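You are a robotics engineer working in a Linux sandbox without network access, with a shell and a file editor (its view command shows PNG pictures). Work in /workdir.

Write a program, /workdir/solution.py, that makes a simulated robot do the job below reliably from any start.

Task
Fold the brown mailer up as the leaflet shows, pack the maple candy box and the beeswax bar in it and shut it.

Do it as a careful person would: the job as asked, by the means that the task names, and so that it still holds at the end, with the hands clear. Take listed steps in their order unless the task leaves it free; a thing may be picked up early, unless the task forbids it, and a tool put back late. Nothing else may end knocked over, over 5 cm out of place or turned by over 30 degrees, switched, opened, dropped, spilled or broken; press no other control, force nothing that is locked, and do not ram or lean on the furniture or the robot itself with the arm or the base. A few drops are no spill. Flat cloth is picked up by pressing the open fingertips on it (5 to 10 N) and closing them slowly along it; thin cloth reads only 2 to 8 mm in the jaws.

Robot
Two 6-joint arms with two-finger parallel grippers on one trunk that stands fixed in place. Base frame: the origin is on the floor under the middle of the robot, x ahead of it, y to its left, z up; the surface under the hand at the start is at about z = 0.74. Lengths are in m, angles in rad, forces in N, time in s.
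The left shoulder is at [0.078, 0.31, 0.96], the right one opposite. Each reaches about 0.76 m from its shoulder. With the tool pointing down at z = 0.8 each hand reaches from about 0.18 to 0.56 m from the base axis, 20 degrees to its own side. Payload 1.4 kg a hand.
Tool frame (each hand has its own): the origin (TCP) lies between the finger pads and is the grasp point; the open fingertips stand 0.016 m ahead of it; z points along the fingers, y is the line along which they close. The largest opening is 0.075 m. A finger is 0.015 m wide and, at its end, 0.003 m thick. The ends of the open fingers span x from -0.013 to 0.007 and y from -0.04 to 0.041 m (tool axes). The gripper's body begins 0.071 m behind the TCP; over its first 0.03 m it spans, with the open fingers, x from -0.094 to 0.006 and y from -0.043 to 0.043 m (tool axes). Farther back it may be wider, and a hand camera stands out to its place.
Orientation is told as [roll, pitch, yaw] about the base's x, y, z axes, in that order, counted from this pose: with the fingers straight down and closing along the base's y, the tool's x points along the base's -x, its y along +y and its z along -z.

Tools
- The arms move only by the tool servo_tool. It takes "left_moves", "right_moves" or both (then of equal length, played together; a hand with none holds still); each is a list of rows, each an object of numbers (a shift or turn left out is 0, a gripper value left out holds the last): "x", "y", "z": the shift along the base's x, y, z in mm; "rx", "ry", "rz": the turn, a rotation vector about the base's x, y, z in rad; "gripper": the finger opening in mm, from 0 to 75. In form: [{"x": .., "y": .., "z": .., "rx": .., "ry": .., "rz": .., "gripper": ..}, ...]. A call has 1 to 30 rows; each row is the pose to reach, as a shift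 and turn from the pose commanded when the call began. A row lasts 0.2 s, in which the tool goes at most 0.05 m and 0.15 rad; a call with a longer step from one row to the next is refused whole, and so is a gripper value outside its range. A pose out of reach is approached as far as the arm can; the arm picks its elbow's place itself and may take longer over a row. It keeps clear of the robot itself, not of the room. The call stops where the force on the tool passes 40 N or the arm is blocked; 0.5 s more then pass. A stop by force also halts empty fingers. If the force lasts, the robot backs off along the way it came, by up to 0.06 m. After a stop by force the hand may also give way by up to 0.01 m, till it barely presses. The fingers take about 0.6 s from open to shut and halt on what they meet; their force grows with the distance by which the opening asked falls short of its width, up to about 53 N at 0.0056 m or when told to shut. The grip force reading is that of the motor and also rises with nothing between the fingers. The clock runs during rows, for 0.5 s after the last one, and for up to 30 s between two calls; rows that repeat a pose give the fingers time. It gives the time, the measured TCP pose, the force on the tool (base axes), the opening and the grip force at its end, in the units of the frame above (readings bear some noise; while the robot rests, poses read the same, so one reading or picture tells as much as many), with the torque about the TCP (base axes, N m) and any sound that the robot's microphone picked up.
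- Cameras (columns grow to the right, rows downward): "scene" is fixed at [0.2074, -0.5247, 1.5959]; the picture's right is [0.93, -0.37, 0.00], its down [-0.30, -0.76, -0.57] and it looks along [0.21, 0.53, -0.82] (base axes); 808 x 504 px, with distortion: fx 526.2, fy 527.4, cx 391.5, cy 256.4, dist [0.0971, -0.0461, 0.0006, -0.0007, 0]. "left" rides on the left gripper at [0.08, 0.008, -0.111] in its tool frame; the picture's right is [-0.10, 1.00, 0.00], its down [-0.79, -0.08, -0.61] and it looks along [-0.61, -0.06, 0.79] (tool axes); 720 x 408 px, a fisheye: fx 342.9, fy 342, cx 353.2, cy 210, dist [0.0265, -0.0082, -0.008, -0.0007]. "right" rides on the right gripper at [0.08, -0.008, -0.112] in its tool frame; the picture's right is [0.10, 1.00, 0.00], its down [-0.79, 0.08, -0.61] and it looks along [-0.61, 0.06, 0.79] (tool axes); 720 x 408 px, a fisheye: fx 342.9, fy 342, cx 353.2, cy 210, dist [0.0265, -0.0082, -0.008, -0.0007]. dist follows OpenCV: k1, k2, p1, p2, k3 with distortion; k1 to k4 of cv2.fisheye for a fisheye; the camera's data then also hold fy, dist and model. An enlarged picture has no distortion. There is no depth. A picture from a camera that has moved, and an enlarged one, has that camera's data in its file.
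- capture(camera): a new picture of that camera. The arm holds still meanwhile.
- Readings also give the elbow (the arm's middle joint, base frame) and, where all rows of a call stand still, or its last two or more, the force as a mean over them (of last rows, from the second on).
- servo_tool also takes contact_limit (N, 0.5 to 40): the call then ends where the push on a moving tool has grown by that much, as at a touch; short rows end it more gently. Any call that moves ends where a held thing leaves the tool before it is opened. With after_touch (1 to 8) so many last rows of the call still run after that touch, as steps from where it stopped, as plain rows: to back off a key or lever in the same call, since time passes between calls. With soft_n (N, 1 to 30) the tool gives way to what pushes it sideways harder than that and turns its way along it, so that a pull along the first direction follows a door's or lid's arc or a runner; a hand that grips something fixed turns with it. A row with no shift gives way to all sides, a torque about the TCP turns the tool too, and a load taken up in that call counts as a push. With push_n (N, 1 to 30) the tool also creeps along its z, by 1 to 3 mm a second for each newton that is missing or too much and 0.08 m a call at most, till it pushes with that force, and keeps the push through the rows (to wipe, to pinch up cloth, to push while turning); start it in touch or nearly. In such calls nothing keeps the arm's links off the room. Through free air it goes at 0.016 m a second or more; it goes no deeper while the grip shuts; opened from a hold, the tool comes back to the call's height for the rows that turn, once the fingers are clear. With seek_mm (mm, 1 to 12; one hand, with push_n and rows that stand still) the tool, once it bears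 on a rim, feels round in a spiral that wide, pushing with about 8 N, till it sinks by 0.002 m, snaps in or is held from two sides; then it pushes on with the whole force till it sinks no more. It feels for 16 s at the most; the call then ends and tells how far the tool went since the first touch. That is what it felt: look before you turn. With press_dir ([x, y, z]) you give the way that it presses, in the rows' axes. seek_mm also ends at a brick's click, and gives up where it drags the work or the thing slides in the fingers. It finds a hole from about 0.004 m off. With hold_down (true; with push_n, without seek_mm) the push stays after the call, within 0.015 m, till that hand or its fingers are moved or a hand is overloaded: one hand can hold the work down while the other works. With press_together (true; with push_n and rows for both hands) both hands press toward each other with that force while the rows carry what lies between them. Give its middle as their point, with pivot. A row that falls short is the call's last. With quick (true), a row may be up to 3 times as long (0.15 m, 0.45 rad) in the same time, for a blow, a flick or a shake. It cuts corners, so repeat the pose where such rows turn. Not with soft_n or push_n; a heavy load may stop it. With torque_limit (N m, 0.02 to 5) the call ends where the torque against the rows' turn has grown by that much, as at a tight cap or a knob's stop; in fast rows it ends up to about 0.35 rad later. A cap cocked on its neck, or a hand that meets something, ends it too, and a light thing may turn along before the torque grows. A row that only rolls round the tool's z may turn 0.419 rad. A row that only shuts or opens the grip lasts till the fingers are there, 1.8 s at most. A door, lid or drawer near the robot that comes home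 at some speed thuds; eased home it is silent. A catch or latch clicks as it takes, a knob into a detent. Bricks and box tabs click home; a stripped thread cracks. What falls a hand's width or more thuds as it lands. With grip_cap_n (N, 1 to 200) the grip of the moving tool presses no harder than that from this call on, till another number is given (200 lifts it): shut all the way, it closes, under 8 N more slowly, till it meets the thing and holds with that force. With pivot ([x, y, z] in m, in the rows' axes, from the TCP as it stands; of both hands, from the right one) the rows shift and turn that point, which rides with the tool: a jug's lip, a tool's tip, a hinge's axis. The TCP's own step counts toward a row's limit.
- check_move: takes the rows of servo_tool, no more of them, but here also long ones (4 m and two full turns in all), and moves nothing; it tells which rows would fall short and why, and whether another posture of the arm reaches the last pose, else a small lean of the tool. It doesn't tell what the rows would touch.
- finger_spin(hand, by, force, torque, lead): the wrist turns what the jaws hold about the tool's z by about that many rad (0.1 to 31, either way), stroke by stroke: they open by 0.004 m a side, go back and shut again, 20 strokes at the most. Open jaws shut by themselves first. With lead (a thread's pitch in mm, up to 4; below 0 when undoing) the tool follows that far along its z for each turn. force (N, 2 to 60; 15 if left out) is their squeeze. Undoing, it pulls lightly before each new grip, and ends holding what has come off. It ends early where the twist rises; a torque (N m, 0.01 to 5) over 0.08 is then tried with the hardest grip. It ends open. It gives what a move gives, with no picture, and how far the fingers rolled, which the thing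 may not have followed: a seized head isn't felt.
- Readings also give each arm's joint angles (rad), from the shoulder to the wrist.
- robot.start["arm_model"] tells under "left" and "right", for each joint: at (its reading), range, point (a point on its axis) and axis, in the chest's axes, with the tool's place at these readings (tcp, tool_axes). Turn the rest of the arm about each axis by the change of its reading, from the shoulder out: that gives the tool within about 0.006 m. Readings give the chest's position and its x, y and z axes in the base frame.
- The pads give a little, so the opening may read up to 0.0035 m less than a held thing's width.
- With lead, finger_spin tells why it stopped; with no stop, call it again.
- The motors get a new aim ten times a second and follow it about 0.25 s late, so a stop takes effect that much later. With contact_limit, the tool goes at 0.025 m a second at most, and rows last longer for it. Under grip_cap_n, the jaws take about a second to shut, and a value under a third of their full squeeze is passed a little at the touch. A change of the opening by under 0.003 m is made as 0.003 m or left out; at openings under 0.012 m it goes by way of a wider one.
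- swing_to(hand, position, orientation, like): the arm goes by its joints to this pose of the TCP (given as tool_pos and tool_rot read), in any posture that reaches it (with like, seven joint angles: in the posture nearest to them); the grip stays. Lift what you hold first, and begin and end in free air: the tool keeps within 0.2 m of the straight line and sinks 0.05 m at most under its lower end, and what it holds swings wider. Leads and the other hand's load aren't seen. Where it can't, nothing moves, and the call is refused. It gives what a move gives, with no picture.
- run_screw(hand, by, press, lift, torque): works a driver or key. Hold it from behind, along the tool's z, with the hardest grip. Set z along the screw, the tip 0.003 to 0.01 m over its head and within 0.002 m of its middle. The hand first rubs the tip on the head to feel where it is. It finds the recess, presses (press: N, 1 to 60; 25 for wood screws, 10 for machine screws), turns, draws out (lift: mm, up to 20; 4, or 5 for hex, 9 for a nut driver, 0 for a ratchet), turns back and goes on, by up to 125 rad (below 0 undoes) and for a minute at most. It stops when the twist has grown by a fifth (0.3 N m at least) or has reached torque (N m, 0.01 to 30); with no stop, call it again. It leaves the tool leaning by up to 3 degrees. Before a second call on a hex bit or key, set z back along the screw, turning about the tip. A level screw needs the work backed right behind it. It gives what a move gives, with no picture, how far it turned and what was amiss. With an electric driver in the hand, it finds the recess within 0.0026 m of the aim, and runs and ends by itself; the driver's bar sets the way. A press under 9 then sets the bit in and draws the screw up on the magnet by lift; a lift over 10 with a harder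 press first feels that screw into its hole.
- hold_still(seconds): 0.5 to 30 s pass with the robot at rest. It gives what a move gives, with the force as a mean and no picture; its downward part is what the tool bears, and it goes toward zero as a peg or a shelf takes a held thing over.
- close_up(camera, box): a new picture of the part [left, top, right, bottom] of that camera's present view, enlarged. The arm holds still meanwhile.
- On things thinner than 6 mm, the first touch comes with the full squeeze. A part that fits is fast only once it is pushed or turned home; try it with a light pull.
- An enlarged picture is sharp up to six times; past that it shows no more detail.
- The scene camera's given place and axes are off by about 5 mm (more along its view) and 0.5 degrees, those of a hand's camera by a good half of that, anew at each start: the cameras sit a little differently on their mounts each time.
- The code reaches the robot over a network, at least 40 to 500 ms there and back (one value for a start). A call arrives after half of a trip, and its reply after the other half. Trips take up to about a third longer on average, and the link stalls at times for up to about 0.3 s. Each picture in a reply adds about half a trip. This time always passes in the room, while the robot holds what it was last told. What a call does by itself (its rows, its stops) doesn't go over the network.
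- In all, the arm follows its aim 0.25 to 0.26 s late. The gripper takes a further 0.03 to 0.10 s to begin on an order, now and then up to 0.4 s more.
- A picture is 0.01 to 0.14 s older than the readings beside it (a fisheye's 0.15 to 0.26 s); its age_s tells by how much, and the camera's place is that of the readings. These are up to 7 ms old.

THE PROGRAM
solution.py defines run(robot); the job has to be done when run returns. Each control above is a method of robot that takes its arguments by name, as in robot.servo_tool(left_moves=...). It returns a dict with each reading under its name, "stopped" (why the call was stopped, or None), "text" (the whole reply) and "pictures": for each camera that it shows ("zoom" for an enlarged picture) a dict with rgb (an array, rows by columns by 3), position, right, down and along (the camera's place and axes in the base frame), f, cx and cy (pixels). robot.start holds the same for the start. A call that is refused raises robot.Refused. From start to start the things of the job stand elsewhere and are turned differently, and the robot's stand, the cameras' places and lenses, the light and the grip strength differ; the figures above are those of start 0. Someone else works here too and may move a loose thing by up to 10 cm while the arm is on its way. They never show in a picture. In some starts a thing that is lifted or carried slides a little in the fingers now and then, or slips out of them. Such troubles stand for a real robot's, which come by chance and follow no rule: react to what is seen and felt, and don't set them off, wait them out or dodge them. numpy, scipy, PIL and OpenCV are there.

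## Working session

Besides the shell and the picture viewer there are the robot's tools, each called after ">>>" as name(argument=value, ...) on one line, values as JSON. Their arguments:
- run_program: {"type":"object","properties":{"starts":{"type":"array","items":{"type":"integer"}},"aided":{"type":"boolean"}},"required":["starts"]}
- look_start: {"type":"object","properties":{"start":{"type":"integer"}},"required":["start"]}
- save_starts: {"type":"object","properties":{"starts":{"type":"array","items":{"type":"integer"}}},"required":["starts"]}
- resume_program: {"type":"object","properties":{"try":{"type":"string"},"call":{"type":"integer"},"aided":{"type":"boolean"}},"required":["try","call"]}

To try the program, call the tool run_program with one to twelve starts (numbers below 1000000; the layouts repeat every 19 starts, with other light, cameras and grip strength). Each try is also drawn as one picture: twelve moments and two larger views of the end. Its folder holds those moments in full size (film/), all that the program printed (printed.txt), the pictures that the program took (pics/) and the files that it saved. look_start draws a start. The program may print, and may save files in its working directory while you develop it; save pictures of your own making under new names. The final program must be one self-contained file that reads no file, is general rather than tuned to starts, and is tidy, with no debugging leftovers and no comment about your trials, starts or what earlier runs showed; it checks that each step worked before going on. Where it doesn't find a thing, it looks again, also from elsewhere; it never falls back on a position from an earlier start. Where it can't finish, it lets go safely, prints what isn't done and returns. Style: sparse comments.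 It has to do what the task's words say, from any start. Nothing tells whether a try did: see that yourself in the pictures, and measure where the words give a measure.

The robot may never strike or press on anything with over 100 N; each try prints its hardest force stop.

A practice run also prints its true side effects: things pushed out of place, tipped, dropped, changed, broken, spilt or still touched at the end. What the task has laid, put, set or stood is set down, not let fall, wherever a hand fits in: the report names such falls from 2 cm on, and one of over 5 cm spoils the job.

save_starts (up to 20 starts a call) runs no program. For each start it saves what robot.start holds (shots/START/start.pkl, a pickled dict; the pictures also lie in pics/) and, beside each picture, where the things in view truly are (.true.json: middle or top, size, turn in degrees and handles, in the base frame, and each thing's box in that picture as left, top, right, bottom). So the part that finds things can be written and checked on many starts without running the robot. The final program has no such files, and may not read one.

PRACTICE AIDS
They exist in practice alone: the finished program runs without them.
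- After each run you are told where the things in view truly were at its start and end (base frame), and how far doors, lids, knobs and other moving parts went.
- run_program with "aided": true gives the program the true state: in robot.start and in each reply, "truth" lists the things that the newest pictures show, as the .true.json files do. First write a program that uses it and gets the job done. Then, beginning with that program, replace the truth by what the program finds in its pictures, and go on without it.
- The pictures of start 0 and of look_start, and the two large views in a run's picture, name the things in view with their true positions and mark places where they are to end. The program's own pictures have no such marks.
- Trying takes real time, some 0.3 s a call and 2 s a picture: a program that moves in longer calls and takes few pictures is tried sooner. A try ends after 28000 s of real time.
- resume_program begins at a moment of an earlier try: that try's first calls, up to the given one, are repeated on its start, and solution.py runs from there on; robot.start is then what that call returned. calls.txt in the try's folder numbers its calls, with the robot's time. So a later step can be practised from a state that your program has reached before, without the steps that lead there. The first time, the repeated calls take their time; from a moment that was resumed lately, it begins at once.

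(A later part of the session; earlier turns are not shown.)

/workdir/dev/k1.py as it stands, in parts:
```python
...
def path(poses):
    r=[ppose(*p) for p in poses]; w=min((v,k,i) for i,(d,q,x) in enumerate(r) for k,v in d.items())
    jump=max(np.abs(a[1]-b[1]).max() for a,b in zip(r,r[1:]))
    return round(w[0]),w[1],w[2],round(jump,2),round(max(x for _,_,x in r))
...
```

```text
truly, at the start (base frame, m): brown mailer middle [0.279, 0.023, 0.741], turned -101.0 degrees; maple candy box middle [0.473, 0.249, 0.749], turned -58.0 degrees; brown mailer inside top [0.283, 0.022, 0.743], turned -101.0 degrees; beeswax bar middle [0.47, -0.228, 0.748], turned 70.0 degrees; brown mailer right back ear middle [0.34, -0.1, 0.741], turned to 0.0 degrees (shut 90.0, open 0.0); brown mailer right outer wall middle [0.256, -0.095, 0.741], turned to -0.0 degrees (shut 90.0, open 0.0); brown mailer right wall top middle [0.249, -0.129, 0.741], turned to 0.0 degrees (shut 90.0, open 0.0); brown mailer back wall middle [0.363, 0.006, 0.741], turned to -0.0 degrees (shut 90.0, open 0.0); brown mailer right inner wall middle [0.242, -0.163, 0.741], turned to 0.0 degrees (shut 90.0, open 0.0); brown mailer right lid wing middle [0.426, -0.109, 0.741], turned to 0.0 degrees (shut 90.0, open 0.0); brown mailer right front ear middle [0.176, -0.067, 0.741], turned to -0.0 degrees (shut 90.0, open 0.0); brown mailer lid middle [0.446, -0.011, 0.741], turned to -0.0 degrees (shut 90.0, open 0.0); brown mailer front wall middle [0.196, 0.04, 0.741], turned to 0.0 degrees (shut 90.0, open 0.0); brown mailer left back ear middle [0.383, 0.113, 0.741], turned to 0.0 degrees (shut 90.0, open 0.0); brown mailer tuck flap middle [0.524, -0.026, 0.741], turned to -0.0 degrees (shut 90.0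, open 0.0); brown mailer left outer wall middle [0.303, 0.14, 0.741], turned to -0.0 degrees (shut 90.0, open 0.0)
truly, at the end (base frame, m): brown mailer right wall top middle [0.385, -0.089, 0.804], turned to 93.7 degrees (shut 90.0, open 0.0); brown mailer left wall top middle [0.385, 0.081, 0.804], turned to 94.9 degrees (shut 90.0, open 0.0); brown mailer right outer wall middle [0.385, -0.092, 0.773], turned to 89.6 degrees (shut 90.0, open 0.0); brown mailer left outer wall middle [0.385, 0.085, 0.773], turned to 89.6 degrees (shut 90.0, open 0.0); brown mailer right lid wing middle [0.386, -0.08, 0.779], turned to 90.9 degrees (shut 90.0, open 0.0); brown mailer right inner wall middle [0.385, -0.085, 0.773], turned to 85.6 degrees (shut 90.0, open 0.0); brown mailer left lid wing middle [0.386, 0.072, 0.779], turned to 92.2 degrees (shut 90.0, open 0.0); brown mailer left inner wall middle [0.385, 0.078, 0.773], turned to 85.3 degrees (shut 90.0, open 0.0); brown mailer lid middle [0.385, -0.004, 0.802], turned to 91.3 degrees (shut 90.0, open 0.0); brown mailer front wall middle [0.33, -0.004, 0.773], turned to 89.3 degrees (shut 90.0, open 0.0); leaflet middle [0.683, 0.053, 0.873], turned -89.0 degrees
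truly, parts that move: brown mailer right back ear turns from 90 (shut) to 0 (open) degrees: 0 at the start, -28.5 to 151.7 on the way, 89.5 at the end; brown mailer right outer wall turns from 90 (shut) to 0 (open) degrees: -0 at the start, -0 to 90.4 on the way, 89.6 at the end; brown mailer right wall top turns from 90 (shut) to 0 (open) degrees: 0 at the start, 0 to 97.6 on the way, 93.7 at the end; brown mailer back wall turns from 90 (shut) to 0 (open) degrees: -0 at the start, -0 to 112.2 on the way, 91.1 at the end; brown mailer right inner wall turns from 90 (shut) to 0 (open) degrees: 0 at the start, 0 to 108.9 on the way, 85.6 at the end; brown mailer right lid wing turns from 90 (shut) to 0 (open) degrees: 0 at the start, -24.6 to 153.5 on the way, 90.9 at the end; brown mailer right front ear turns from 90 (shut) to 0 (open) degrees: -0 at the start, -1.1 to 157.2 on the way, 89.5 at the end; brown mailer lid turns from 90 (shut) to 0 (open) degrees: -0 at the start, -60.2 to 91.4 on the way, 91.3 at the end

start 107: the program ran to its end; ended at 950 s after 381 calls; force stops 0; side effects: none; picture: runs/108_start107/film.png
truly, at the start (base frame, m): brown mailer middle [0.307, -0.023, 0.741], turned -106.0 degrees; maple candy box middle [0.472, 0.144, 0.749], turned 35.0 degrees; brown mailer inside top [0.311, -0.024, 0.743], turned -106.0 degrees; beeswax bar middle [0.451, -0.308, 0.748], turned 50.0 degrees; brown mailer left inner wall middle [0.36, 0.158, 0.741], turned to 0.0 degrees (shut 90.0, open 0.0); brown mailer right inner wall middle [0.255, -0.205, 0.741], turned to 0.0 degrees (shut 90.0, open 0.0); brown mailer left wall top middle [0.351, 0.125, 0.741], turned to 0.0 degrees (shut 90.0, open 0.0); brown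 mailer right wall top middle [0.264, -0.172, 0.741], turned to 0.0 degrees (shut 90.0, open 0.0); brown mailer left front ear middle [0.257, 0.105, 0.741], turned to -0.0 degrees (shut 90.0, open 0.0); brown mailer left outer wall middle [0.341, 0.092, 0.741], turned to -0.0 degrees (shut 90.0, open 0.0)
truly, at the end (base frame, m): brown mailer right wall top middle [0.387, -0.086, 0.804], turned to 93.7 degrees (shut 90.0, open 0.0); brown mailer left wall top middle [0.391, 0.085, 0.804], turned to 93.8 degrees (shut 90.0, open 0.0); brown mailer right outer wall middle [0.387, -0.089, 0.773], turned to 89.6 degrees (shut 90.0, open 0.0); brown mailer left outer wall middle [0.391, 0.088, 0.773], turned to 89.6 degrees (shut 90.0, open 0.0); brown mailer right lid wing middle [0.388, -0.077, 0.779], turned to 91.5 degrees (shut 90.0, open 0.0); brown mailer right inner wall middle [0.387, -0.082, 0.773], turned to 85.6 degrees (shut 90.0, open 0.0); brown mailer left lid wing middle [0.392, 0.076, 0.779], turned to 91.9 degrees (shut 90.0, open 0.0); brown mailer left inner wall middle [0.391, 0.081, 0.773], turned to 85.6 degrees (shut 90.0, open 0.0); brown mailer lid middle [0.389, 0.0, 0.802], turned to 91.4 degrees (shut 90.0, open 0.0); brown mailer back wall middle [0.442, -0.002, 0.773], turned to 91.1 degrees (shut 90.0, open 0.0); brown mailer front wall middle [0.335, 0.001, 0.773], turned to 89.3 degrees (shut 90.0, open 0.0); leaflet middle [0.689, -0.068, 0.873], turned -97.0 degrees
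truly, parts that move: brown mailer left inner wall turns from 90 (shut) to 0 (open) degrees: 0 at the start, 0 to 110.4 on the way, 85.6 at the end; brown mailer right inner wall turns from 90 (shut) to 0 (open) degrees: 0 at the start, -0.1 to 107.2 on the way, 85.6 at the end; brown mailer left wall top turns from 90 (shut) to 0 (open) degrees: 0 at the start, -0.4 to 94.9 on the way, 93.8 at the end; brown mailer right wall top turns from 90 (shut) to 0 (open) degrees: 0 at the start, -0.2 to 98.5 on the way, 93.7 at the end; brown mailer left front ear turns from 90 (shut) to 0 (open) degrees: -0 at the start, -19.2 to 159.2 on the way, 89.5 at the end; brown mailer left outer wall turns from 90 (shut) to 0 (open) degrees: -0 at the start, -1.4 to 90.4 on the way, 89.6 at the end; brown mailer right back ear turns from 90 (shut) to 0 (open) degrees: 0 at the start, -21.6 to 149 on the way, 89.5 at the end; brown mailer right outer wall turns from 90 (shut) to 0 (open) degrees: -0 at the start, -0 to 90.4 on the way, 89.6 at the end

start 108: the program ran to its end; ended at 890 s after 369 calls; force stops 0; side effects: none; picture: runs/108_start108/film.png
truly, at the start (base frame, m): brown mailer middle [0.307, 0.001, 0.741], turned -107.0 degrees; maple candy box middle [0.47, 0.418, 0.749], turned -167.0 degrees; brown mailer inside top [0.311, 0.0, 0.743], turned -107.0 degrees; beeswax bar middle [0.315, -0.326, 0.748], turned 56.0 degrees; brown mailer right outer wall middle [0.271, -0.113, 0.741], turned to -0.0 degrees (shut 90.0, open 0.0); brown mailer right front ear middle [0.194, -0.077, 0.741], turned to -0.0 degrees (shut 90.0, open 0.0); brown mailer right wall top middle [0.26, -0.147, 0.741], turned to 0.0 degrees (shut 90.0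, open 0.0); brown mailer front wall middle [0.226, 0.027, 0.741], turned to 0.0 degrees (shut 90.0, open 0.0); brown mailer right inner wall middle [0.25, -0.179, 0.741], turned to 0.0 degrees (shut 90.0, open 0.0); brown mailer right back ear middle [0.354, -0.128, 0.741], turned to 0.0 degrees (shut 90.0, open 0.0); brown mailer left outer wall middle [0.343, 0.116, 0.741], turned to -0.0 degrees (shut 90.0, open 0.0); brown mailer left front ear middle [0.259, 0.13, 0.741], turned to -0.0 degrees (shut 90.0, open 0.0); brown mailer left wall top middle [0.353, 0.149, 0.741], turned to 0.0 degrees (shut 90.0, open 0.0); brown mailer back wall middle [0.389, -0.025, 0.741], turned to -0.0 degrees (shut 90.0, open 0.0); brown mailer left inner wall middle [0.364, 0.182, 0.741], turned to 0.0 degrees (shut 90.0, open 0.0); brown mailer left back ear middle [0.42, 0.08, 0.741], turned to 0.0 degrees (shut 90.0, open 0.0)
truly, at the end (base frame, m): brown mailer right wall top middle [0.385, -0.09, 0.804], turned to 93.7 degrees (shut 90.0, open 0.0); brown mailer left wall top middle [0.39, 0.08, 0.804], turned to 94.9 degrees (shut 90.0, open 0.0); brown mailer right outer wall middle [0.385, -0.094, 0.773], turned to 89.6 degrees (shut 90.0, open 0.0); brown mailer left outer wall middle [0.39, 0.083, 0.773], turned to 89.6 degrees (shut 90.0, open 0.0); brown mailer right lid wing middle [0.387, -0.082, 0.779], turned to 89.8 degrees (shut 90.0, open 0.0); brown mailer right inner wall middle [0.386, -0.087, 0.773], turned to 85.6 degrees (shut 90.0, open 0.0); brown mailer left lid wing middle [0.391, 0.071, 0.779], turned to 92.0 degrees (shut 90.0, open 0.0); brown mailer left inner wall middle [0.39, 0.077, 0.773], turned to 85.4 degrees (shut 90.0, open 0.0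); brown mailer lid middle [0.388, -0.005, 0.802], turned to 91.2 degrees (shut 90.0, open 0.0); brown mailer back wall middle [0.441, -0.007, 0.773], turned to 91.2 degrees (shut 90.0, open 0.0); brown mailer front wall middle [0.333, -0.004, 0.773], turned to 89.2 degrees (shut 90.0, open 0.0); leaflet middle [0.691, 0.067, 0.873], turned -90.0 degrees
truly, parts that move: brown mailer right outer wall turns from 90 (shut) to 0 (open) degrees: -0 at the start, -0 to 90.4 on the way, 89.6 at the end; brown mailer right front ear turns from 90 (shut) to 0 (open) degrees: -0 at the start, -22.9 to 153.3 on the way, 89.5 at the end; brown mailer right wall top turns from 90 (shut) to 0 (open) degrees: 0 at the start, -0.4 to 98.8 on the way, 93.7 at the end; brown mailer front wall turns from 90 (shut) to 0 (open) degrees: 0 at the start, 0 to 144.7 on the way, 89.2 at the end; brown mailer right inner wall turns from 90 (shut) to 0 (open) degrees: 0 at the start, -0.1 to 107.6 on the way, 85.6 at the end; brown mailer right back ear turns from 90 (shut) to 0 (open) degrees: 0 at the start, -28.1 to 150.4 on the way, 89.5 at the end; brown mailer left outer wall turns from 90 (shut) to 0 (open) degrees: -0 at the start, -1.6 to 90.5 on the way, 89.6 at the end; brown mailer left front ear turns from 90 (shut) to 0 (open) degrees: -0 at the start, -22.9 to 160.7 on the way, 89.5 at the end

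start 109: the program ran to its end; ended at 913 s after 374 calls; force stops 0; side effects: none; picture: runs/108_start109/film.png
truly, at the start (base frame, m): brown mailer middle [0.37, -0.143, 0.741], turned -102.0 degrees; maple candy box middle [0.425, 0.321, 0.749], turned 12.0 degrees; brown mailer inside top [0.374, -0.144, 0.743], turned -102.0 degrees; beeswax bar middle [0.567, -0.353, 0.748], turned -33.0 degrees; brown mailer right inner wall middle [0.33, -0.328, 0.741], turned to 0.0 degrees (shut 90.0, open 0.0); brown mailer right wall top middle [0.337, -0.294, 0.741], turned to 0.0 degrees (shut 90.0, open 0.0); brown mailer right outer wall middle [0.345, -0.26, 0.741], turned to -0.0 degrees (shut 90.0, open 0.0); brown mailer right front ear middle [0.265, -0.231, 0.741], turned to -0.0 degrees (shut 90.0, open 0.0); brown mailer right back ear middle [0.429, -0.267, 0.741], turned to 0.0 degrees (shut 90.0, open 0.0); brown mailer right lid wing middle [0.515, -0.277, 0.741], turned to 0.0 degrees (shut 90.0, open 0.0); brown mailer front wall middle [0.287, -0.125, 0.741], turned to 0.0 degrees (shut 90.0, open 0.0)
truly, at the end (base frame, m): brown mailer right wall top middle [0.4, -0.085, 0.804], turned to 93.6 degrees (shut 90.0, open 0.0); brown mailer left wall top middle [0.403, 0.085, 0.804], turned to 93.1 degrees (shut 90.0, open 0.0); brown mailer right outer wall middle [0.4, -0.089, 0.773], turned to 89.6 degrees (shut 90.0, open 0.0); brown mailer left outer wall middle [0.403, 0.088, 0.773], turned to 89.6 degrees (shut 90.0, open 0.0); brown mailer right inner wall middle [0.4, -0.082, 0.773], turned to 85.8 degrees (shut 90.0, open 0.0); brown mailer left lid wing middle [0.404, 0.076, 0.779], turned to 91.7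 degrees (shut 90.0, open 0.0); brown mailer left inner wall middle [0.403, 0.081, 0.773], turned to 86.3 degrees (shut 90.0, open 0.0); brown mailer lid middle [0.402, 0.0, 0.802], turned to 91.3 degrees (shut 90.0, open 0.0); brown mailer front wall middle [0.347, 0.001, 0.773], turned to 89.2 degrees (shut 90.0, open 0.0); leaflet middle [0.81, -0.08, 0.873], turned -88.0 degrees
truly, parts that move: brown mailer right inner wall turns from 90 (shut) to 0 (open) degrees: 0 at the start, 0 to 107.2 on the way, 85.8 at the end; brown mailer right wall top turns from 90 (shut) to 0 (open) degrees: 0 at the start, 0 to 98.7 on the way, 93.6 at the end; brown mailer right outer wall turns from 90 (shut) to 0 (open) degrees: -0 at the start, -0 to 90.4 on the way, 89.6 at the end; brown mailer right front ear turns from 90 (shut) to 0 (open) degrees: -0 at the start, -16.5 to 154.1 on the way, 89.5 at the end; brown mailer right back ear turns from 90 (shut) to 0 (open) degrees: 0 at the start, -16 to 154.8 on the way, 89.5 at the end; brown mailer right lid wing turns from 90 (shut) to 0 (open) degrees: 0 at the start, -24.8 to 151 on the way, 89.4 at the end; brown mailer front wall turns from 90 (shut) to 0 (open) degrees: 0 at the start, 0 to 142.4 on the way, 89.2 at the end; brown mailer back wall turns from 90 (shut) to 0 (open) degrees: -0 at the start, -0 to 107.1 on the way, 91.2 at the end

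start 110: the program ran to its end; ended at 1042 s after 417 calls; force stops 0; side effects: none; picture: runs/108_start110/film.png
truly, at the start (base frame, m): brown mailer middle [0.373, 0.007, 0.741], turned -64.0 degrees; maple candy box middle [0.398, 0.278, 0.749], turned -48.0 degrees; brown mailer inside top [0.376, 0.009, 0.743], turned -64.0 degrees; beeswax bar middle [0.582, -0.221, 0.748], turned -141.0 degrees; brown mailer left wall top middle [0.305, 0.146, 0.741], turned to 0.0 degrees (shut 90.0, open 0.0); brown mailer left inner wall middle [0.29, 0.177, 0.741], turned to 0.0 degrees (shut 90.0, open 0.0); brown mailer left back ear middle [0.401, 0.142, 0.741], turned to 0.0 degrees (shut 90.0, open 0.0); brown mailer left outer wall middle [0.32, 0.115, 0.741], turned to -0.0 degrees (shut 90.0, open 0.0); brown mailer left lid wing middle [0.482, 0.171, 0.741], turned to 0.0 degrees (shut 90.0, open 0.0); brown mailer left front ear middle [0.25, 0.068, 0.741], turned to -0.0 degrees (shut 90.0, open 0.0); brown mailer back wall middle [0.45, 0.044, 0.741], turned to -0.0 degrees (shut 90.0, open 0.0); brown mailer lid middle [0.525, 0.081, 0.741], turned to -0.0 degrees (shut 90.0, open 0.0); brown mailer front wall middle [0.296, -0.03, 0.741], turned to 0.0 degrees (shut 90.0, open 0.0); brown mailer tuck flap middle [0.597, 0.116, 0.741], turned to -0.0 degrees (shut 90.0, open 0.0); brown mailer right back ear middle [0.496, -0.054, 0.741], turned to 0.0 degrees (shut 90.0, open 0.0); brown mailer right lid wing middle [0.569, -0.009, 0.741], turned to 0.0 degrees (shut 90.0, open 0.0)
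truly, at the end (base frame, m): brown mailer right wall top middle [0.38, -0.087, 0.804], turned to 93.8 degrees (shut 90.0, open 0.0); brown mailer left wall top middle [0.381, 0.084, 0.804], turned to 94.9 degrees (shut 90.0, open 0.0); brown mailer right outer wall middle [0.38, -0.09, 0.773], turned to 89.6 degrees (shut 90.0, open 0.0); brown mailer left outer wall middle [0.381, 0.087, 0.773], turned to 89.6 degrees (shut 90.0, open 0.0); brown mailer right lid wing middle [0.381, -0.078, 0.779], turned to 91.1 degrees (shut 90.0, open 0.0); brown mailer right inner wall middle [0.38, -0.083, 0.773], turned to 85.5 degrees (shut 90.0, open 0.0); brown mailer left lid wing middle [0.382, 0.074, 0.779], turned to 92.1 degrees (shut 90.0, open 0.0); brown mailer left inner wall middle [0.381, 0.08, 0.773], turned to 85.4 degrees (shut 90.0, open 0.0); brown mailer lid middle [0.381, -0.002, 0.802], turned to 91.4 degrees (shut 90.0, open 0.0); brown mailer back wall middle [0.434, -0.002, 0.773], turned to 91.1 degrees (shut 90.0, open 0.0); brown mailer front wall middle [0.326, -0.001, 0.773], turned to 89.3 degrees (shut 90.0, open 0.0); leaflet middle [0.793, 0.008, 0.873], turned -94.0 degrees
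truly, parts that move: brown mailer left wall top turns from 90 (shut) to 0 (open) degrees: 0 at the start, -0.5 to 94.9 on the way, 94.9 at the end; brown mailer left inner wall turns from 90 (shut) to 0 (open) degrees: 0 at the start, 0 to 110.2 on the way, 85.4 at the end; brown mailer left back ear turns from 90 (shut) to 0 (open) degrees: 0 at the start, -27.2 to 153.9 on the way, 89.5 at the end; brown mailer left outer wall turns from 90 (shut) to 0 (open) degrees: -0 at the start, -1.2 to 90.5 on the way, 89.6 at the end; brown mailer left lid wing turns from 90 (shut) to 0 (open) degrees: 0 at the start, -1.3 to 155.7 on the way, 92.1 at the end; brown mailer left front ear turns from 90 (shut) to 0 (open) degrees: -0 at the start, -17.4 to 159.6 on the way, 89.5 at the end; brown mailer back wall turns from 90 (shut) to 0 (open) degrees: -0 at the start, -0 to 111 on the way, 91.1 at the end; brown mailer lid turns from 90 (shut) to 0 (open) degrees: -0 at the start, -58.1 to 91.4 on the way, 91.4 at the end

start 111: the program ran to its end; ended at 1493 s after 602 calls; force stops 2, the hardest at 124 N; side effects: none; picture: runs/108_start111/film.png
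truly, at the start (base frame, m): brown mailer middle [0.371, 0.027, 0.741], turned -89.0 degrees; maple candy box middle [0.602, 0.358, 0.749], turned 35.0 degrees; brown mailer inside top [0.375, 0.027, 0.743], turned -89.0 degrees; beeswax bar middle [0.559, -0.158, 0.748], turned 158.0 degrees; end wall middle [0.415, -0.78, 0.798], turned -90.0 degrees; comb frame middle [0.415, -0.82, 0.792], turned -90.0 degrees; brown mailer right inner wall middle [0.375, -0.163, 0.741], turned to 0.0 degrees (shut 90.0, open 0.0); entrance wall middle [0.415, -0.86, 0.798], turned -90.0 degrees; brown mailer left inner wall middle [0.367, 0.216, 0.741], turned to 0.0 degrees (shut 90.0, open 0.0); brown mailer right wall top middle [0.374, -0.128, 0.741], turned to 0.0 degrees (shut 90.0, open 0.0); brown mailer left wall top middle [0.368, 0.181, 0.741], turned to 0.0 degrees (shut 90.0, open 0.0); comb frame middle [0.415, -0.9, 0.792], turned -90.0 degrees
truly, at the end (base frame, m): brown mailer right inner wall middle [0.398, -0.11, 0.827], turned to 17.6 degrees (shut 90.0, open 0.0); brown mailer right wall top middle [0.399, -0.118, 0.794], turned to 38.4 degrees (shut 90.0, open 0.0); brown mailer left wall top middle [0.372, 0.093, 0.804], turned to 94.2 degrees (shut 90.0, open 0.0); brown mailer right lid wing middle [0.388, -0.067, 0.807], turned to 92.8 degrees (shut 90.0, open 0.0); brown mailer left lid wing middle [0.37, 0.084, 0.807], turned to 92.0 degrees (shut 90.0, open 0.0); brown mailer right outer wall middle [0.396, -0.099, 0.766], turned to 50.8 degrees (shut 90.0, open 0.0); brown mailer left outer wall middle [0.372, 0.097, 0.773], turned to 89.6 degrees (shut 90.0, open 0.0); brown mailer lid middle [0.389, 0.009, 0.828], turned to 63.6 degrees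 (shut 90.0, open 0.0); brown mailer tuck flap middle [0.337, 0.003, 0.823], turned to 103.6 degrees (shut 90.0, open 0.0); brown mailer front wall middle [0.328, 0.002, 0.773], turned to 88.3 degrees (shut 90.0, open 0.0); leaflet middle [0.777, -0.068, 0.873], turned -93.0 degrees
truly, parts that move: brown mailer right inner wall turns from 90 (shut) to 0 (open) degrees: 0 at the start, 0 to 109.6 on the way, 17.6 at the end; brown mailer left inner wall turns from 90 (shut) to 0 (open) degrees: 0 at the start, 0 to 110.4 on the way, 85.1 at the end; brown mailer right wall top turns from 90 (shut) to 0 (open) degrees: 0 at the start, -0.1 to 98.6 on the way, 38.4 at the end; brown mailer left wall top turns from 90 (shut) to 0 (open) degrees: 0 at the start, -0.3 to 95.1 on the way, 94.2 at the end; brown mailer left outer wall turns from 90 (shut) to 0 (open) degrees: -0 at the start, -1.4 to 90.4 on the way, 89.6 at the end; brown mailer left front ear turns from 90 (shut) to 0 (open) degrees: -0 at the start, -29.1 to 152.8 on the way, 89.5 at the end; brown mailer left back ear turns from 90 (shut) to 0 (open) degrees: 0 at the start, -26.1 to 152.6 on the way, 89.5 at the end; brown mailer right outer wall turns from 90 (shut) to 0 (open) degrees: -0 at the start, -0 to 90.4 on the way, 50.8 at the end
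Gave up: stopped in row 12 (right hand): the force on the tool passed its limit at 54 N (the readings are from after the stop); the commanded pose is now the measured one. Not done: shut the lid
```

View /workdir/runs/108_start111/film.png

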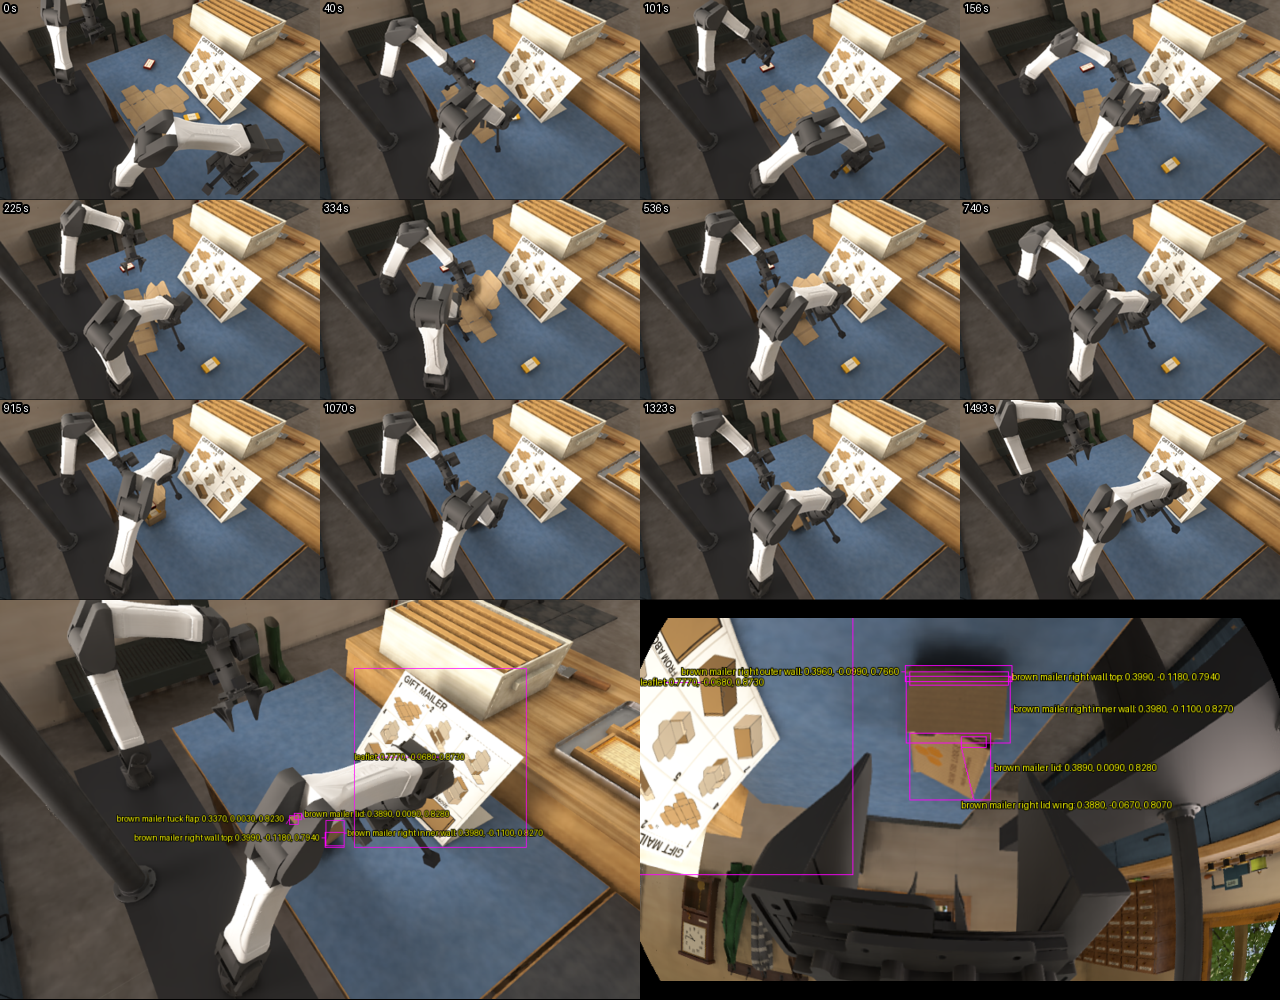

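```bash
cd /workdir; ls runs/108_start111 runs/108_start111/film; grep -n -v "capture" runs/108_start111/calls.txt | grep -i -E "swing|stop|click|heard|force on" | cut -c1-260; head -5 runs/108_start111/calls.txt | cut -c1-300
```

```text
runs/108_start111:
calls.txt
film
film.png
pics
printed.txt
solution.py

runs/108_start111/film:
00_0s.png
01_40s.png
02_101s.png
03_156s.png
04_225s.png
05_334s.png
06_536s.png
07_740s.png
08_915s.png
09_1070s.png
10_1323s.png
11_1493s.png
215:215 584.0 s swing_to
216:216 585.0 s swing_to
238:238 643.4 s swing_to
239:239 644.3 s swing_to
554:554 1388.6 s swing_to
555:555 1389.5 s swing_to
568:568 1417.6 s swing_to
569:569 1418.5 s swing_to
592:592 1475.3 s swing_to
593:593 1476.2 s swing_to
1 2.3 s servo_tool
2 2.5 s capture
3 6.0 s servo_tool
4 6.2 s capture
5 6.5 s capture
```

```bash
cd /workdir && ls runs/108_start111/pics | grep png | tr '\n' ' ' | tail -c 2600; echo; awk '$1>=236' runs/108_start111/calls.txt | awk '{printf "%s:%s:%s ", $1,$2,substr($4,1,2)}'
```

```text
000_left.png 000_right.png 000_scene.png 002_scene.png 004_left.png 005_right.png 008_left.png 009_right.png 011_left.png 012_right.png 015_left.png 016_right.png 018_left.png 019_right.png 022_left.png 023_right.png 025_left.png 026_right.png 029_left.png 030_right.png 032_left.png 033_right.png 036_left.png 037_right.png 039_left.png 040_right.png 043_left.png 044_right.png 046_left.png 047_right.png 050_left.png 051_right.png 053_left.png 054_right.png 057_left.png 069_right.png 084_left.png 085_right.png 088_left.png 089_right.png 101_left.png 102_right.png 105_left.png 106_right.png 126_left.png 127_right.png 130_left.png 131_right.png 136_left.png 137_right.png 139_left.png 140_right.png 145_left.png 146_right.png 148_left.png 149_right.png 162_left.png 163_right.png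 166_left.png 167_right.png 181_left.png 182_right.png 184_left.png 185_right.png 193_left.png 194_right.png 196_left.png 197_right.png 213_left.png 214_right.png 216_left.png 217_right.png 232_left.png 233_right.png 235_left.png 236_right.png 249_left.png 250_right.png 252_left.png 253_right.png 274_left.png 275_right.png 277_left.png 278_right.png 298_left.png 299_right.png 301_left.png 302_right.png 313_left.png 325_left.png 326_right.png 328_left.png 329_right.png 333_right.png 345_left.png 346_right.png 348_left.png 349_right.png 357_left.png 358_right.png 360_left.png 361_right.png 371_left.png 372_right.png 374_left.png 375_right.png 386_left.png 387_right.png 389_left.png 390_right.png 402_left.png 403_right.png 405_left.png 406_right.png 421_left.png 422_right.png 424_left.png 425_right.png 435_left.png 436_right.png 438_left.png 440_right.png 454_left.png 455_right.png 457_left.png 458_right.png 469_left.png 470_right.png 472_left.png 473_right.png 488_left.png 489_right.png 491_left.png 492_right.png 500_left.png 501_right.png 503_left.png 504_right.png 514_left.png 515_right.png 517_left.png 518_right.png 530_left.png 531_right.png 533_left.png 534_right.png 550_left.png 551_right.png 553_left.png 554_right.png 561_left.png 562_right.png 564_left.png 565_right.png 575_left.png 576_right.png 578_left.png 579_right.png 599_left.png 600_right.png 602_left.png 603_right.png 614_left.png 615_right.png 617_left.png 618_right.png 628_left.png 629_right.png 631_left.png 632_right.png 641_left.png 642_right.png 644_left.png 645_right.png 653_left.png 654_right.png 656_left.png 657_right.png 
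236:632.9:ca 237:642.4:se 238:643.4:sw 239:644.3:sw 240:647.0:se 241:650.6:se 242:652.1:se 243:654.7:se 244:656.0:se 245:658.1:se 246:661.5:se 247:664.4:se 248:668.6:se 249:669.9:se 250:672.6:se 251:674.7:se 252:678.9:se 253:682.2:se 254:686.9:se 255:687.1:ca 256:687.4:ca 257:690.7:se 258:690.9:ca 259:691.2:ca 260:698.7:se 261:701.6:se 262:703.5:se 263:705.3:se 264:708.6:se 265:710.9:se 266:712.8:se 267:715.5:se 268:719.8:se 269:720.0:ca 270:722.2:se 271:725.9:se 272:727.0:se 273:730.3:se 274:733.0:se 275:736.2:se 276:737.9:se 277:740.0:se 278:742.4:se 279:746.9:se 280:747.1:ca 281:747.5:ca 282:750.8:se 283:751.0:ca 284:751.3:ca 285:756.1:se 286:758.0:se 287:762.3:se 288:762.5:ca 289:764.6:se 290:769.5:se 291:770.6:se 292:773.9:se 293:776.6:se 294:779.8:se 295:781.3:se 296:783.4:se 297:785.8:se 298:790.3:se 299:790.5:ca 300:790.8:ca 301:794.1:se 302:794.3:ca 303:794.6:ca 304:800.0:se 305:803.1:se 306:807.3:se 307:815.0:ho 308:818.1:se 309:821.8:se 310:822.0:ca 311:822.3:ca 312:825.7:se 313:825.9:ca 314:826.2:ca 315:832.2:se 316:835.0:se 317:837.4:se 318:841.8:se 319:849.5:ho 320:851.9:se 321:853.6:se 322:855.3:se 323:859.4:se 324:859.6:ca 325:860.0:ca 326:863.3:se 327:863.5:ca 328:863.8:ca 329:869.1:se 330:871.8:se 331:874.4:se 332:878.7:se 333:886.4:ho 334:888.7:se 335:890.5:se 336:892.2:se 337:896.2:se 338:896.5:ca 339:896.8:ca 340:900.1:se 341:900.3:ca 342:900.6:ca 343:905.9:se 344:908.9:se 345:912.2:se 346:915.3:se 347:920.5:se 348:928.2:ho 349:931.7:se 350:934.0:se 351:936.0:se 352:940.0:se 353:940.2:ca 354:940.5:ca 355:943.8:se 356:944.0:ca 357:944.3:ca 358:949.7:se 359:952.5:se 360:955.8:se 361:958.8:se 362:960.6:se 363:961.9:se 364:963.0:se 365:964.1:se 366:965.6:se 367:966.7:se 368:968.0:se 369:969.7:se 370:973.8:se 371:974.0:ca 372:974.3:ca 373:977.6:se 374:977.8:ca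 375:978.1:ca 376:983.9:se 377:986.6:se 378:989.1:se 379:993.4:se 380:1001.1:ho 381:1003.4:se 382:1005.1:se 383:1006.9:se 384:1011.0:se 385:1011.1:ca 386:1011.5:ca 387:1014.8:se 388:1015.0:ca 389:1015.4:ca 390:1020.2:se 391:1023.0:se 392:1026.2:se 393:1029.0:se 394:1030.1:se 395:1031.4:se 396:1032.5:se 397:1033.7:se 398:1035.2:se 399:1036.3:se 400:1037.6:se 401:1039.5:se 402:1043.6:se 403:1043.8:ca 404:1044.1:ca 405:1047.4:se 406:1047.6:ca 407:1048.0:ca 408:1053.1:se 409:1055.8:se 410:1058.4:se 411:1062.7:se 412:1070.4:ho 413:1072.8:se 414:1074.5:se 415:1076.3:se 416:1080.6:se 417:1080.8:ca 418:1081.1:ca 419:1084.4:se 420:1084.6:ca 421:1084.9:ca 422:1090.0:se 423:1092.8:se 424:1096.0:se 425:1098.8:se 426:1099.9:se 427:1101.7:se 428:1102.8:se 429:1104.0:se 430:1105.4:se 431:1106.7:se 432:1107.8:se 433:1109.2:se 434:1110.9:se 435:1114.9:se 436:1115.1:ca 437:1115.4:ca 438:1118.7:se 439:1118.9:ca 440:1119.2:ca 441:1124.1:se 442:1127.0:se 443:1130.3:se 444:1132.2:se 445:1135.0:se 446:1138.6:se 447:1138.8:ca 448:1139.1:ca 449:1142.5:se 450:1142.7:ca 451:1143.0:ca 452:1148.4:se 453:1151.2:se 454:1153.6:se 455:1158.5:se 456:1166.2:ho 457:1168.5:se 458:1170.2:se 459:1172.0:se 460:1176.0:se 461:1176.2:ca 462:1176.5:ca 463:1179.8:se 464:1180.0:ca 465:1180.3:ca 466:1185.5:se 467:1188.6:se 468:1192.5:se 469:1195.8:se 470:1197.9:se 471:1205.6:ho 472:1209.1:se 473:1211.5:se 474:1213.6:se 475:1217.6:se 476:1217.8:ca 477:1218.2:ca 478:1221.4:se 479:1221.7:ca 480:1222.0:ca 481:1226.8:se 482:1229.5:se 483:1232.9:se 484:1235.8:se 485:1237.5:se 486:1239.3:se 487:1241.1:se 488:1242.2:se 489:1243.1:se 490:1244.2:se 491:1245.3:se 492:1246.9:se 493:1248.6:se 494:1252.7:se 495:1252.9:ca 496:1253.2:ca 497:1256.5:se 498:1256.7:ca 499:1257.0:ca 500:1261.7:se 501:1264.7:se 502:1268.3:se 503:1270.3:se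 504:1272.8:se 505:1276.4:se 506:1276.6:ca 507:1277.0:ca 508:1280.3:se 509:1280.5:ca 510:1280.8:ca 511:1286.4:se 512:1289.1:se 513:1291.6:se 514:1296.0:se 515:1303.7:ho 516:1306.0:se 517:1307.8:se 518:1309.5:se 519:1313.6:se 520:1313.8:ca 521:1314.1:ca 522:1317.4:se 523:1317.6:ca 524:1317.9:ca 525:1323.3:se 526:1326.1:se 527:1329.9:se 528:1332.6:se 529:1333.8:se 530:1335.6:se 531:1337.2:se 532:1338.4:se 533:1339.8:se 534:1341.0:se 535:1342.6:se 536:1344.4:se 537:1347.7:se 538:1356.4:ho 539:1358.3:se 540:1359.6:se 541:1361.3:se 542:1365.0:se 543:1365.2:ca 544:1365.5:ca 545:1368.8:se 546:1369.0:ca 547:1369.4:ca 548:1374.9:se 549:1377.6:se 550:1380.5:se 551:1383.0:se 552:1385.3:se 553:1387.7:se 554:1388.6:sw 555:1389.5:sw 556:1393.3:se 557:1393.5:ca 558:1393.9:ca 559:1397.2:se 560:1397.4:ca 561:1397.7:ca 562:1403.0:se 563:1405.8:se 564:1409.1:se 565:1411.9:se 566:1414.2:se 567:1416.6:se 568:1417.6:sw 569:1418.5:sw 570:1422.5:se 571:1422.7:ca 572:1423.0:ca 573:1426.4:se 574:1426.6:ca 575:1426.9:ca 576:1432.4:se 577:1435.2:se 578:1438.4:se 579:1444.6:se 580:1450.3:ho 581:1454.1:se 582:1455.8:se 583:1460.1:se 584:1460.3:ca 585:1460.6:ca 586:1464.0:se 587:1464.2:ca 588:1464.5:ca 589:1469.7:se 590:1472.0:se 591:1474.4:se 592:1475.3:sw 593:1476.2:sw 594:1479.2:se 595:1479.4:ca 596:1479.7:ca 597:1483.1:se 598:1483.3:ca 599:1483.6:ca 600:1488.2:se 601:1490.6:se 602:1492.9:se 
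```

```bash
cd /workdir && python3 - <<'E'
from PIL import Image, ImageDraw
import glob,os
d='runs/108_start111/pics/'
fs=sorted(glob.glob(d+'*.png'))
fs=[f for f in fs if int(os.path.basename(f)[:3])>=386]
groups=[fs[i:i+4] for i in range(0,len(fs),4)]
for k,sel in enumerate([groups[0:4],groups[4:8],groups[8:12]]):
    im=Image.new('RGB',(4*480,len(sel)*272))
    for r,g in enumerate(sel):
        for c,f in enumerate(g):
            p=Image.open(f).resize((480,272)); ImageDraw.Draw(p).text((3,3),os.path.basename(f),fill='yellow'); im.paste(p,(c*480,r*272))
    im.save(f'/tmp/m{k}.png')
E
cat dev/harness.py | head -120
```

```text
# ---- dev harness
import sys, zlib, pickle, time, base64, traceback
np.set_printoptions(precision=1, suppress=True, linewidth=220)
TN={'front':'front wall','back':'back wall','lid':'lid','tuck':'tuck flap'}
for _s,_n in ((1,'left'),(-1,'right')):
    for _k,_t in (('front ear','front ear'),('back ear','back ear'),('outer','outer wall'),('top','wall top'),('inner','inner wall'),('wing','lid wing')): TN[_k,_s]=_n+' '+_t
def short(k): return k if isinstance(k,str) else 'RL'[k[1]>0]+''.join(w[0] for w in k[0].split())
class Proxy:
    def __init__(s,robot,n0=0):
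        s.r=robot; s.start=robot.start; s.Refused=robot.Refused; s.n=n0; s.T={}; s.seen={}; s.log=[]; s.note(robot.start); s.time=robot.start['time']
    def note(s,r):
        if 'truth' in r: s.seen={t['name']:t for t in r['truth']}; s.T.update(s.seen)
    def __getattr__(s,name):
        def f(**kw):
            r=getattr(s.r,name)(**kw); s.n+=1; s.note(r); s.time=r.get('time',s.time)
            if name in ('servo_tool','hold_still','swing_to'):
                extra=[l for l in r['text'].split('\n') if not l.startswith(('time','left_','right_','chest','left joints','right joints','stops so'))]
                extra=[l for l in extra if 'held thing left' not in l]
                if extra: print('   !!',s.n,extra)
            s.log.append((s.n,name,{k:v for k,v in r.items() if k!='pictures'}))
            return r
        return f
def true_mailer(job):
    T=job.robot.T; m=T['brown mailer']; S=job.robot.seen
    M=Mailer(dict(x=m['centre'][0]*1000,y=m['centre'][1]*1000,yaw=m['yaw']+90) | {k:T['brown mailer '+n]['now'] for k,n in TN.items() if 'brown mailer '+n in T})
    seen=[k for k,n in TN.items() if 'brown mailer '+n in S]; un=list({PANELS[k][0] for k in seen}-set(seen)-{'base'})+([] if 'brown mailer' in S else ['x','y','yaw'])
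    if un and seen:
        def res(z):
            F=M.changed(dict(zip(un,z))).frames(); r=[(z-[M[k] for k in un])*.02]
            for k in seen:
                R,t=F[k]; _,h,o,_=PANELS[k]; ax=R@[o[1],-o[0],0]; s=S['brown mailer '+TN[k]]
                r+=[np.cross(np.array(s['pivot'])*1000-R@h-t,ax),np.cross(s['axis'],ax)*60]
            return np.concatenate(r)
        M=M.changed(dict(zip(un,least_squares(res,[M[k]+.01 for k in un],diff_step=None,method='lm').x)))
        for k in un:
            if k in TN and 'brown mailer '+TN[k] in T: T['brown mailer '+TN[k]]['now']=M[k]
    return M
def say(job,tag,arm=None,finger=0):
    T=job.robot.T; m=T.get('brown mailer'); s=f'{job.robot.n:3d} {job.robot.time:5.0f}s {tag:10s}'
    if arm:
        S=np.array([1,arm.side,1]); s+=f' {arm.name[0]} {job.m.local(arm.p+arm.R[:,1]*arm.side*finger*arm.gap/2)*S} e{(arm.p-arm.aim.p)@job.m.R*S} F{arm.force@job.m.R*S} g{arm.gap:.0f}'
    if m:
        t=true_mailer(job); s+=f" | {t['x']:.0f},{t['y']:.0f},{m['centre'][2]*1000-741:.0f},{t['yaw']:.0f}d,t{m['tilt']} "+' '.join(f"{short(k)}={t[k]:.0f}"+('' if 'brown mailer '+n in job.robot.seen else '?') for k,n in TN.items() if abs(t[k]-LASTSAID.get(k,0))>1.4 or ('MARK' in tag and abs(t[k])>1.5)); LASTSAID.update({k:t[k] for k in TN if abs(t[k]-LASTSAID.get(k,0))>1.4})
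    print(s)
MARKS={}; LASTSAID={}; LOOKS=[]; DRY=False
def gauge(j):
    if j.robot.T:
        t=true_mailer(j); j.gauge=(t['x'],t['y'],j.m['x']-t['x'],j.m['y']-t['y'],j.m['yaw']-t['yaw']); print('gauge',np.array(j.gauge))
def gauged(j,p):
    x0,y0,dx,dy,da=j.gauge; return Rz(da)@(p-[x0,y0,0])+[x0+dx,y0+dy,0]
def true_now(j):
    t=true_mailer(j); p=gauged(j,t.origin); return t.changed(dict(x=p[0],y=p[1],yaw=t['yaw']+j.gauge[4]))
def keep(v): return dict(lens={k:x for k,x in v.lens.items() if k!='rgb'},jpg=cv2.imencode('.jpg',v.lens['rgb'],[1,96,cv2.IMWRITE_JPEG_SAMPLING_FACTOR,0x111111])[1],p=v.p.copy(),R=v.R.copy(),arms=v.arms)
VIEWS=[]
def dev_view(j,arm,v):
    if sys._getframe(2).f_code.co_name not in ('look','calibrate','find_mailer') and j.robot.T:
        VIEWS.append(dict(keep(v),step=j.step,by=sys._getframe(2).f_code.co_name,side=arm.side,tool=(arm.p,arm.R,arm.gap),n=j.robot.n,m=j.m.values,items=true_items(j)))
def true_items(j): return {it.name:(gauged(j,np.array(j.robot.T[it.name]['centre'])*1000),j.robot.T[it.name],it.name in j.robot.seen) for it in j.items if it.name in j.robot.T}
def dev_look(j,kept,expected,misfit):
    t=true_now(j) if j.robot.T else j.m; LOOKS.append(dict(step=j.step,views=kept,before=j.seen.values,prior=j.seen.values,truth=t.values,expected=dict(expected),n=j.robot.n,items=true_items(j)))
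    m=j.m; err=np.array([m[k]-t[k] for k in ('x','y','yaw')]); bad=' '.join(f"{short(k)} {t[k]:.0f}{m[k]-t[k]:+.0f}" for k in t.free_hinges() if abs(m[k]-t[k])>6.5)
    print('   SAW' if bad or np.abs(err).max()>2.2 or misfit>3000 else '   saw',j.step,len(LOOKS)-1,misfit,err,bad)
def dev_item(j,item,error,near,out):
    t=j.robot.T.get(item.name); s=f'   item {item.name[:5]} err {error:.1f} near {near} out {out} at {item.place.origin[:2]}'
    if t: s+=f" off {(item.place.origin-gauged(j,np.array(t['centre'])*1000))[:2]} {(item.place.yaw-t['yaw']+90)%180-90:.0f}"
    print(s)
def dev_move(j,paths):
    for arm,aims in paths.items():
        o=j.other(arm); oa=paths.get(o,[o.aim])
        r=min((arm.room(a),i) for i,a in enumerate(aims)); b=min((room_between(arm.balls(a),o.balls(oa[min(i,len(oa)-1)])),i) for i,a in enumerate(aims))
        if r[0]<15 or b[0]<10: print(f'   tight {arm.name} room {r[0]:.0f}@{r[1]} arms {b[0]:.0f}@{b[1]}',inverse(arm.side,aims[r[1]].p,aims[r[1]].R)[0].round(2).tolist())
_go=Hands.go
def fine_go(self,arm,*aims,**k):
    if 'fine' in FAULT and sys._getframe(1).f_code.co_name in FAULT:
        for i,a in enumerate(aims): _go(self,arm,a,**(k if i==len(aims)-1 else {})); say(self,f'  .{i}',arm)
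    else: _go(self,arm,*aims,**k)
Hands.go=fine_go
def plain(o):
    if isinstance(o,(Aim,Place,Arm,Item)): return ('@'+type(o).__name__,plain(o.__dict__))
    if isinstance(o,dict): return {k:plain(v) for k,v in o.items() if k not in ('rgb','robot','reply') and not (k in ('left','right') and isinstance(v,Arm))}
    if isinstance(o,list): return [plain(v) for v in o]
    return o
def unplain(o):
    if isinstance(o,tuple) and len(o)==2 and isinstance(o[0],str) and o[0][0]=='@':
        x=object.__new__(globals()[o[0][1:]]); x.__dict__.update(unplain(o[1])); return x
    if isinstance(o,dict): return {k:unplain(v) for k,v in o.items()}
    if isinstance(o,list): return [unplain(v) for v in o]
    return o
def mark(job,name):
    MARKS[name]=(job.robot.n,zlib.compress(pickle.dumps((plain(job.__dict__),job.robot.T)))); say(job,'= '+name)
TAGS='cal parkC parkB back front earsR earsL stand rollL rollR packC packB wings wingL wingR tuck shut'.split()
def restored(robot):
    d,T=pickle.loads(zlib.decompress(base64.b64decode(RESUME[2]))); job=object.__new__(Job); job.clicks=0; job.leeway=14; job.hope={}; job.__dict__.update(unplain(d)); job.seen=job.m; job.robot=robot; robot.T={**T,**robot.T}; job.left,job.right=job.arms
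    return job
def todo(job): return list(zip(TAGS,job.steps()))[TAGS.index(RESUME[0])+1 if RESUME else 0:TAGS.index(LAST)+1 if LAST else None]
def run(robot):
    t0=time.time(); job=restored(Proxy(robot,RESUME[1])) if RESUME else Job(Proxy(robot))
    try:
        for job.step,step in todo(job):
            retry(*step[1:],TRIES,job.recover); mark(job,job.step)
    except Exception as e:
        print('FAILED',job.step,e if isinstance(e,Trouble) else traceback.format_exc()[-700:]); say(job,'failed')
    pickle.dump((MARKS,job.robot.log),open('log.pkl','wb')); pickle.dump(LOOKS,open('looks.pkl','wb')); pickle.dump(VIEWS,open('views.pkl','wb'))
    print('real',round(time.time()-t0)); print(' '*2500)
```

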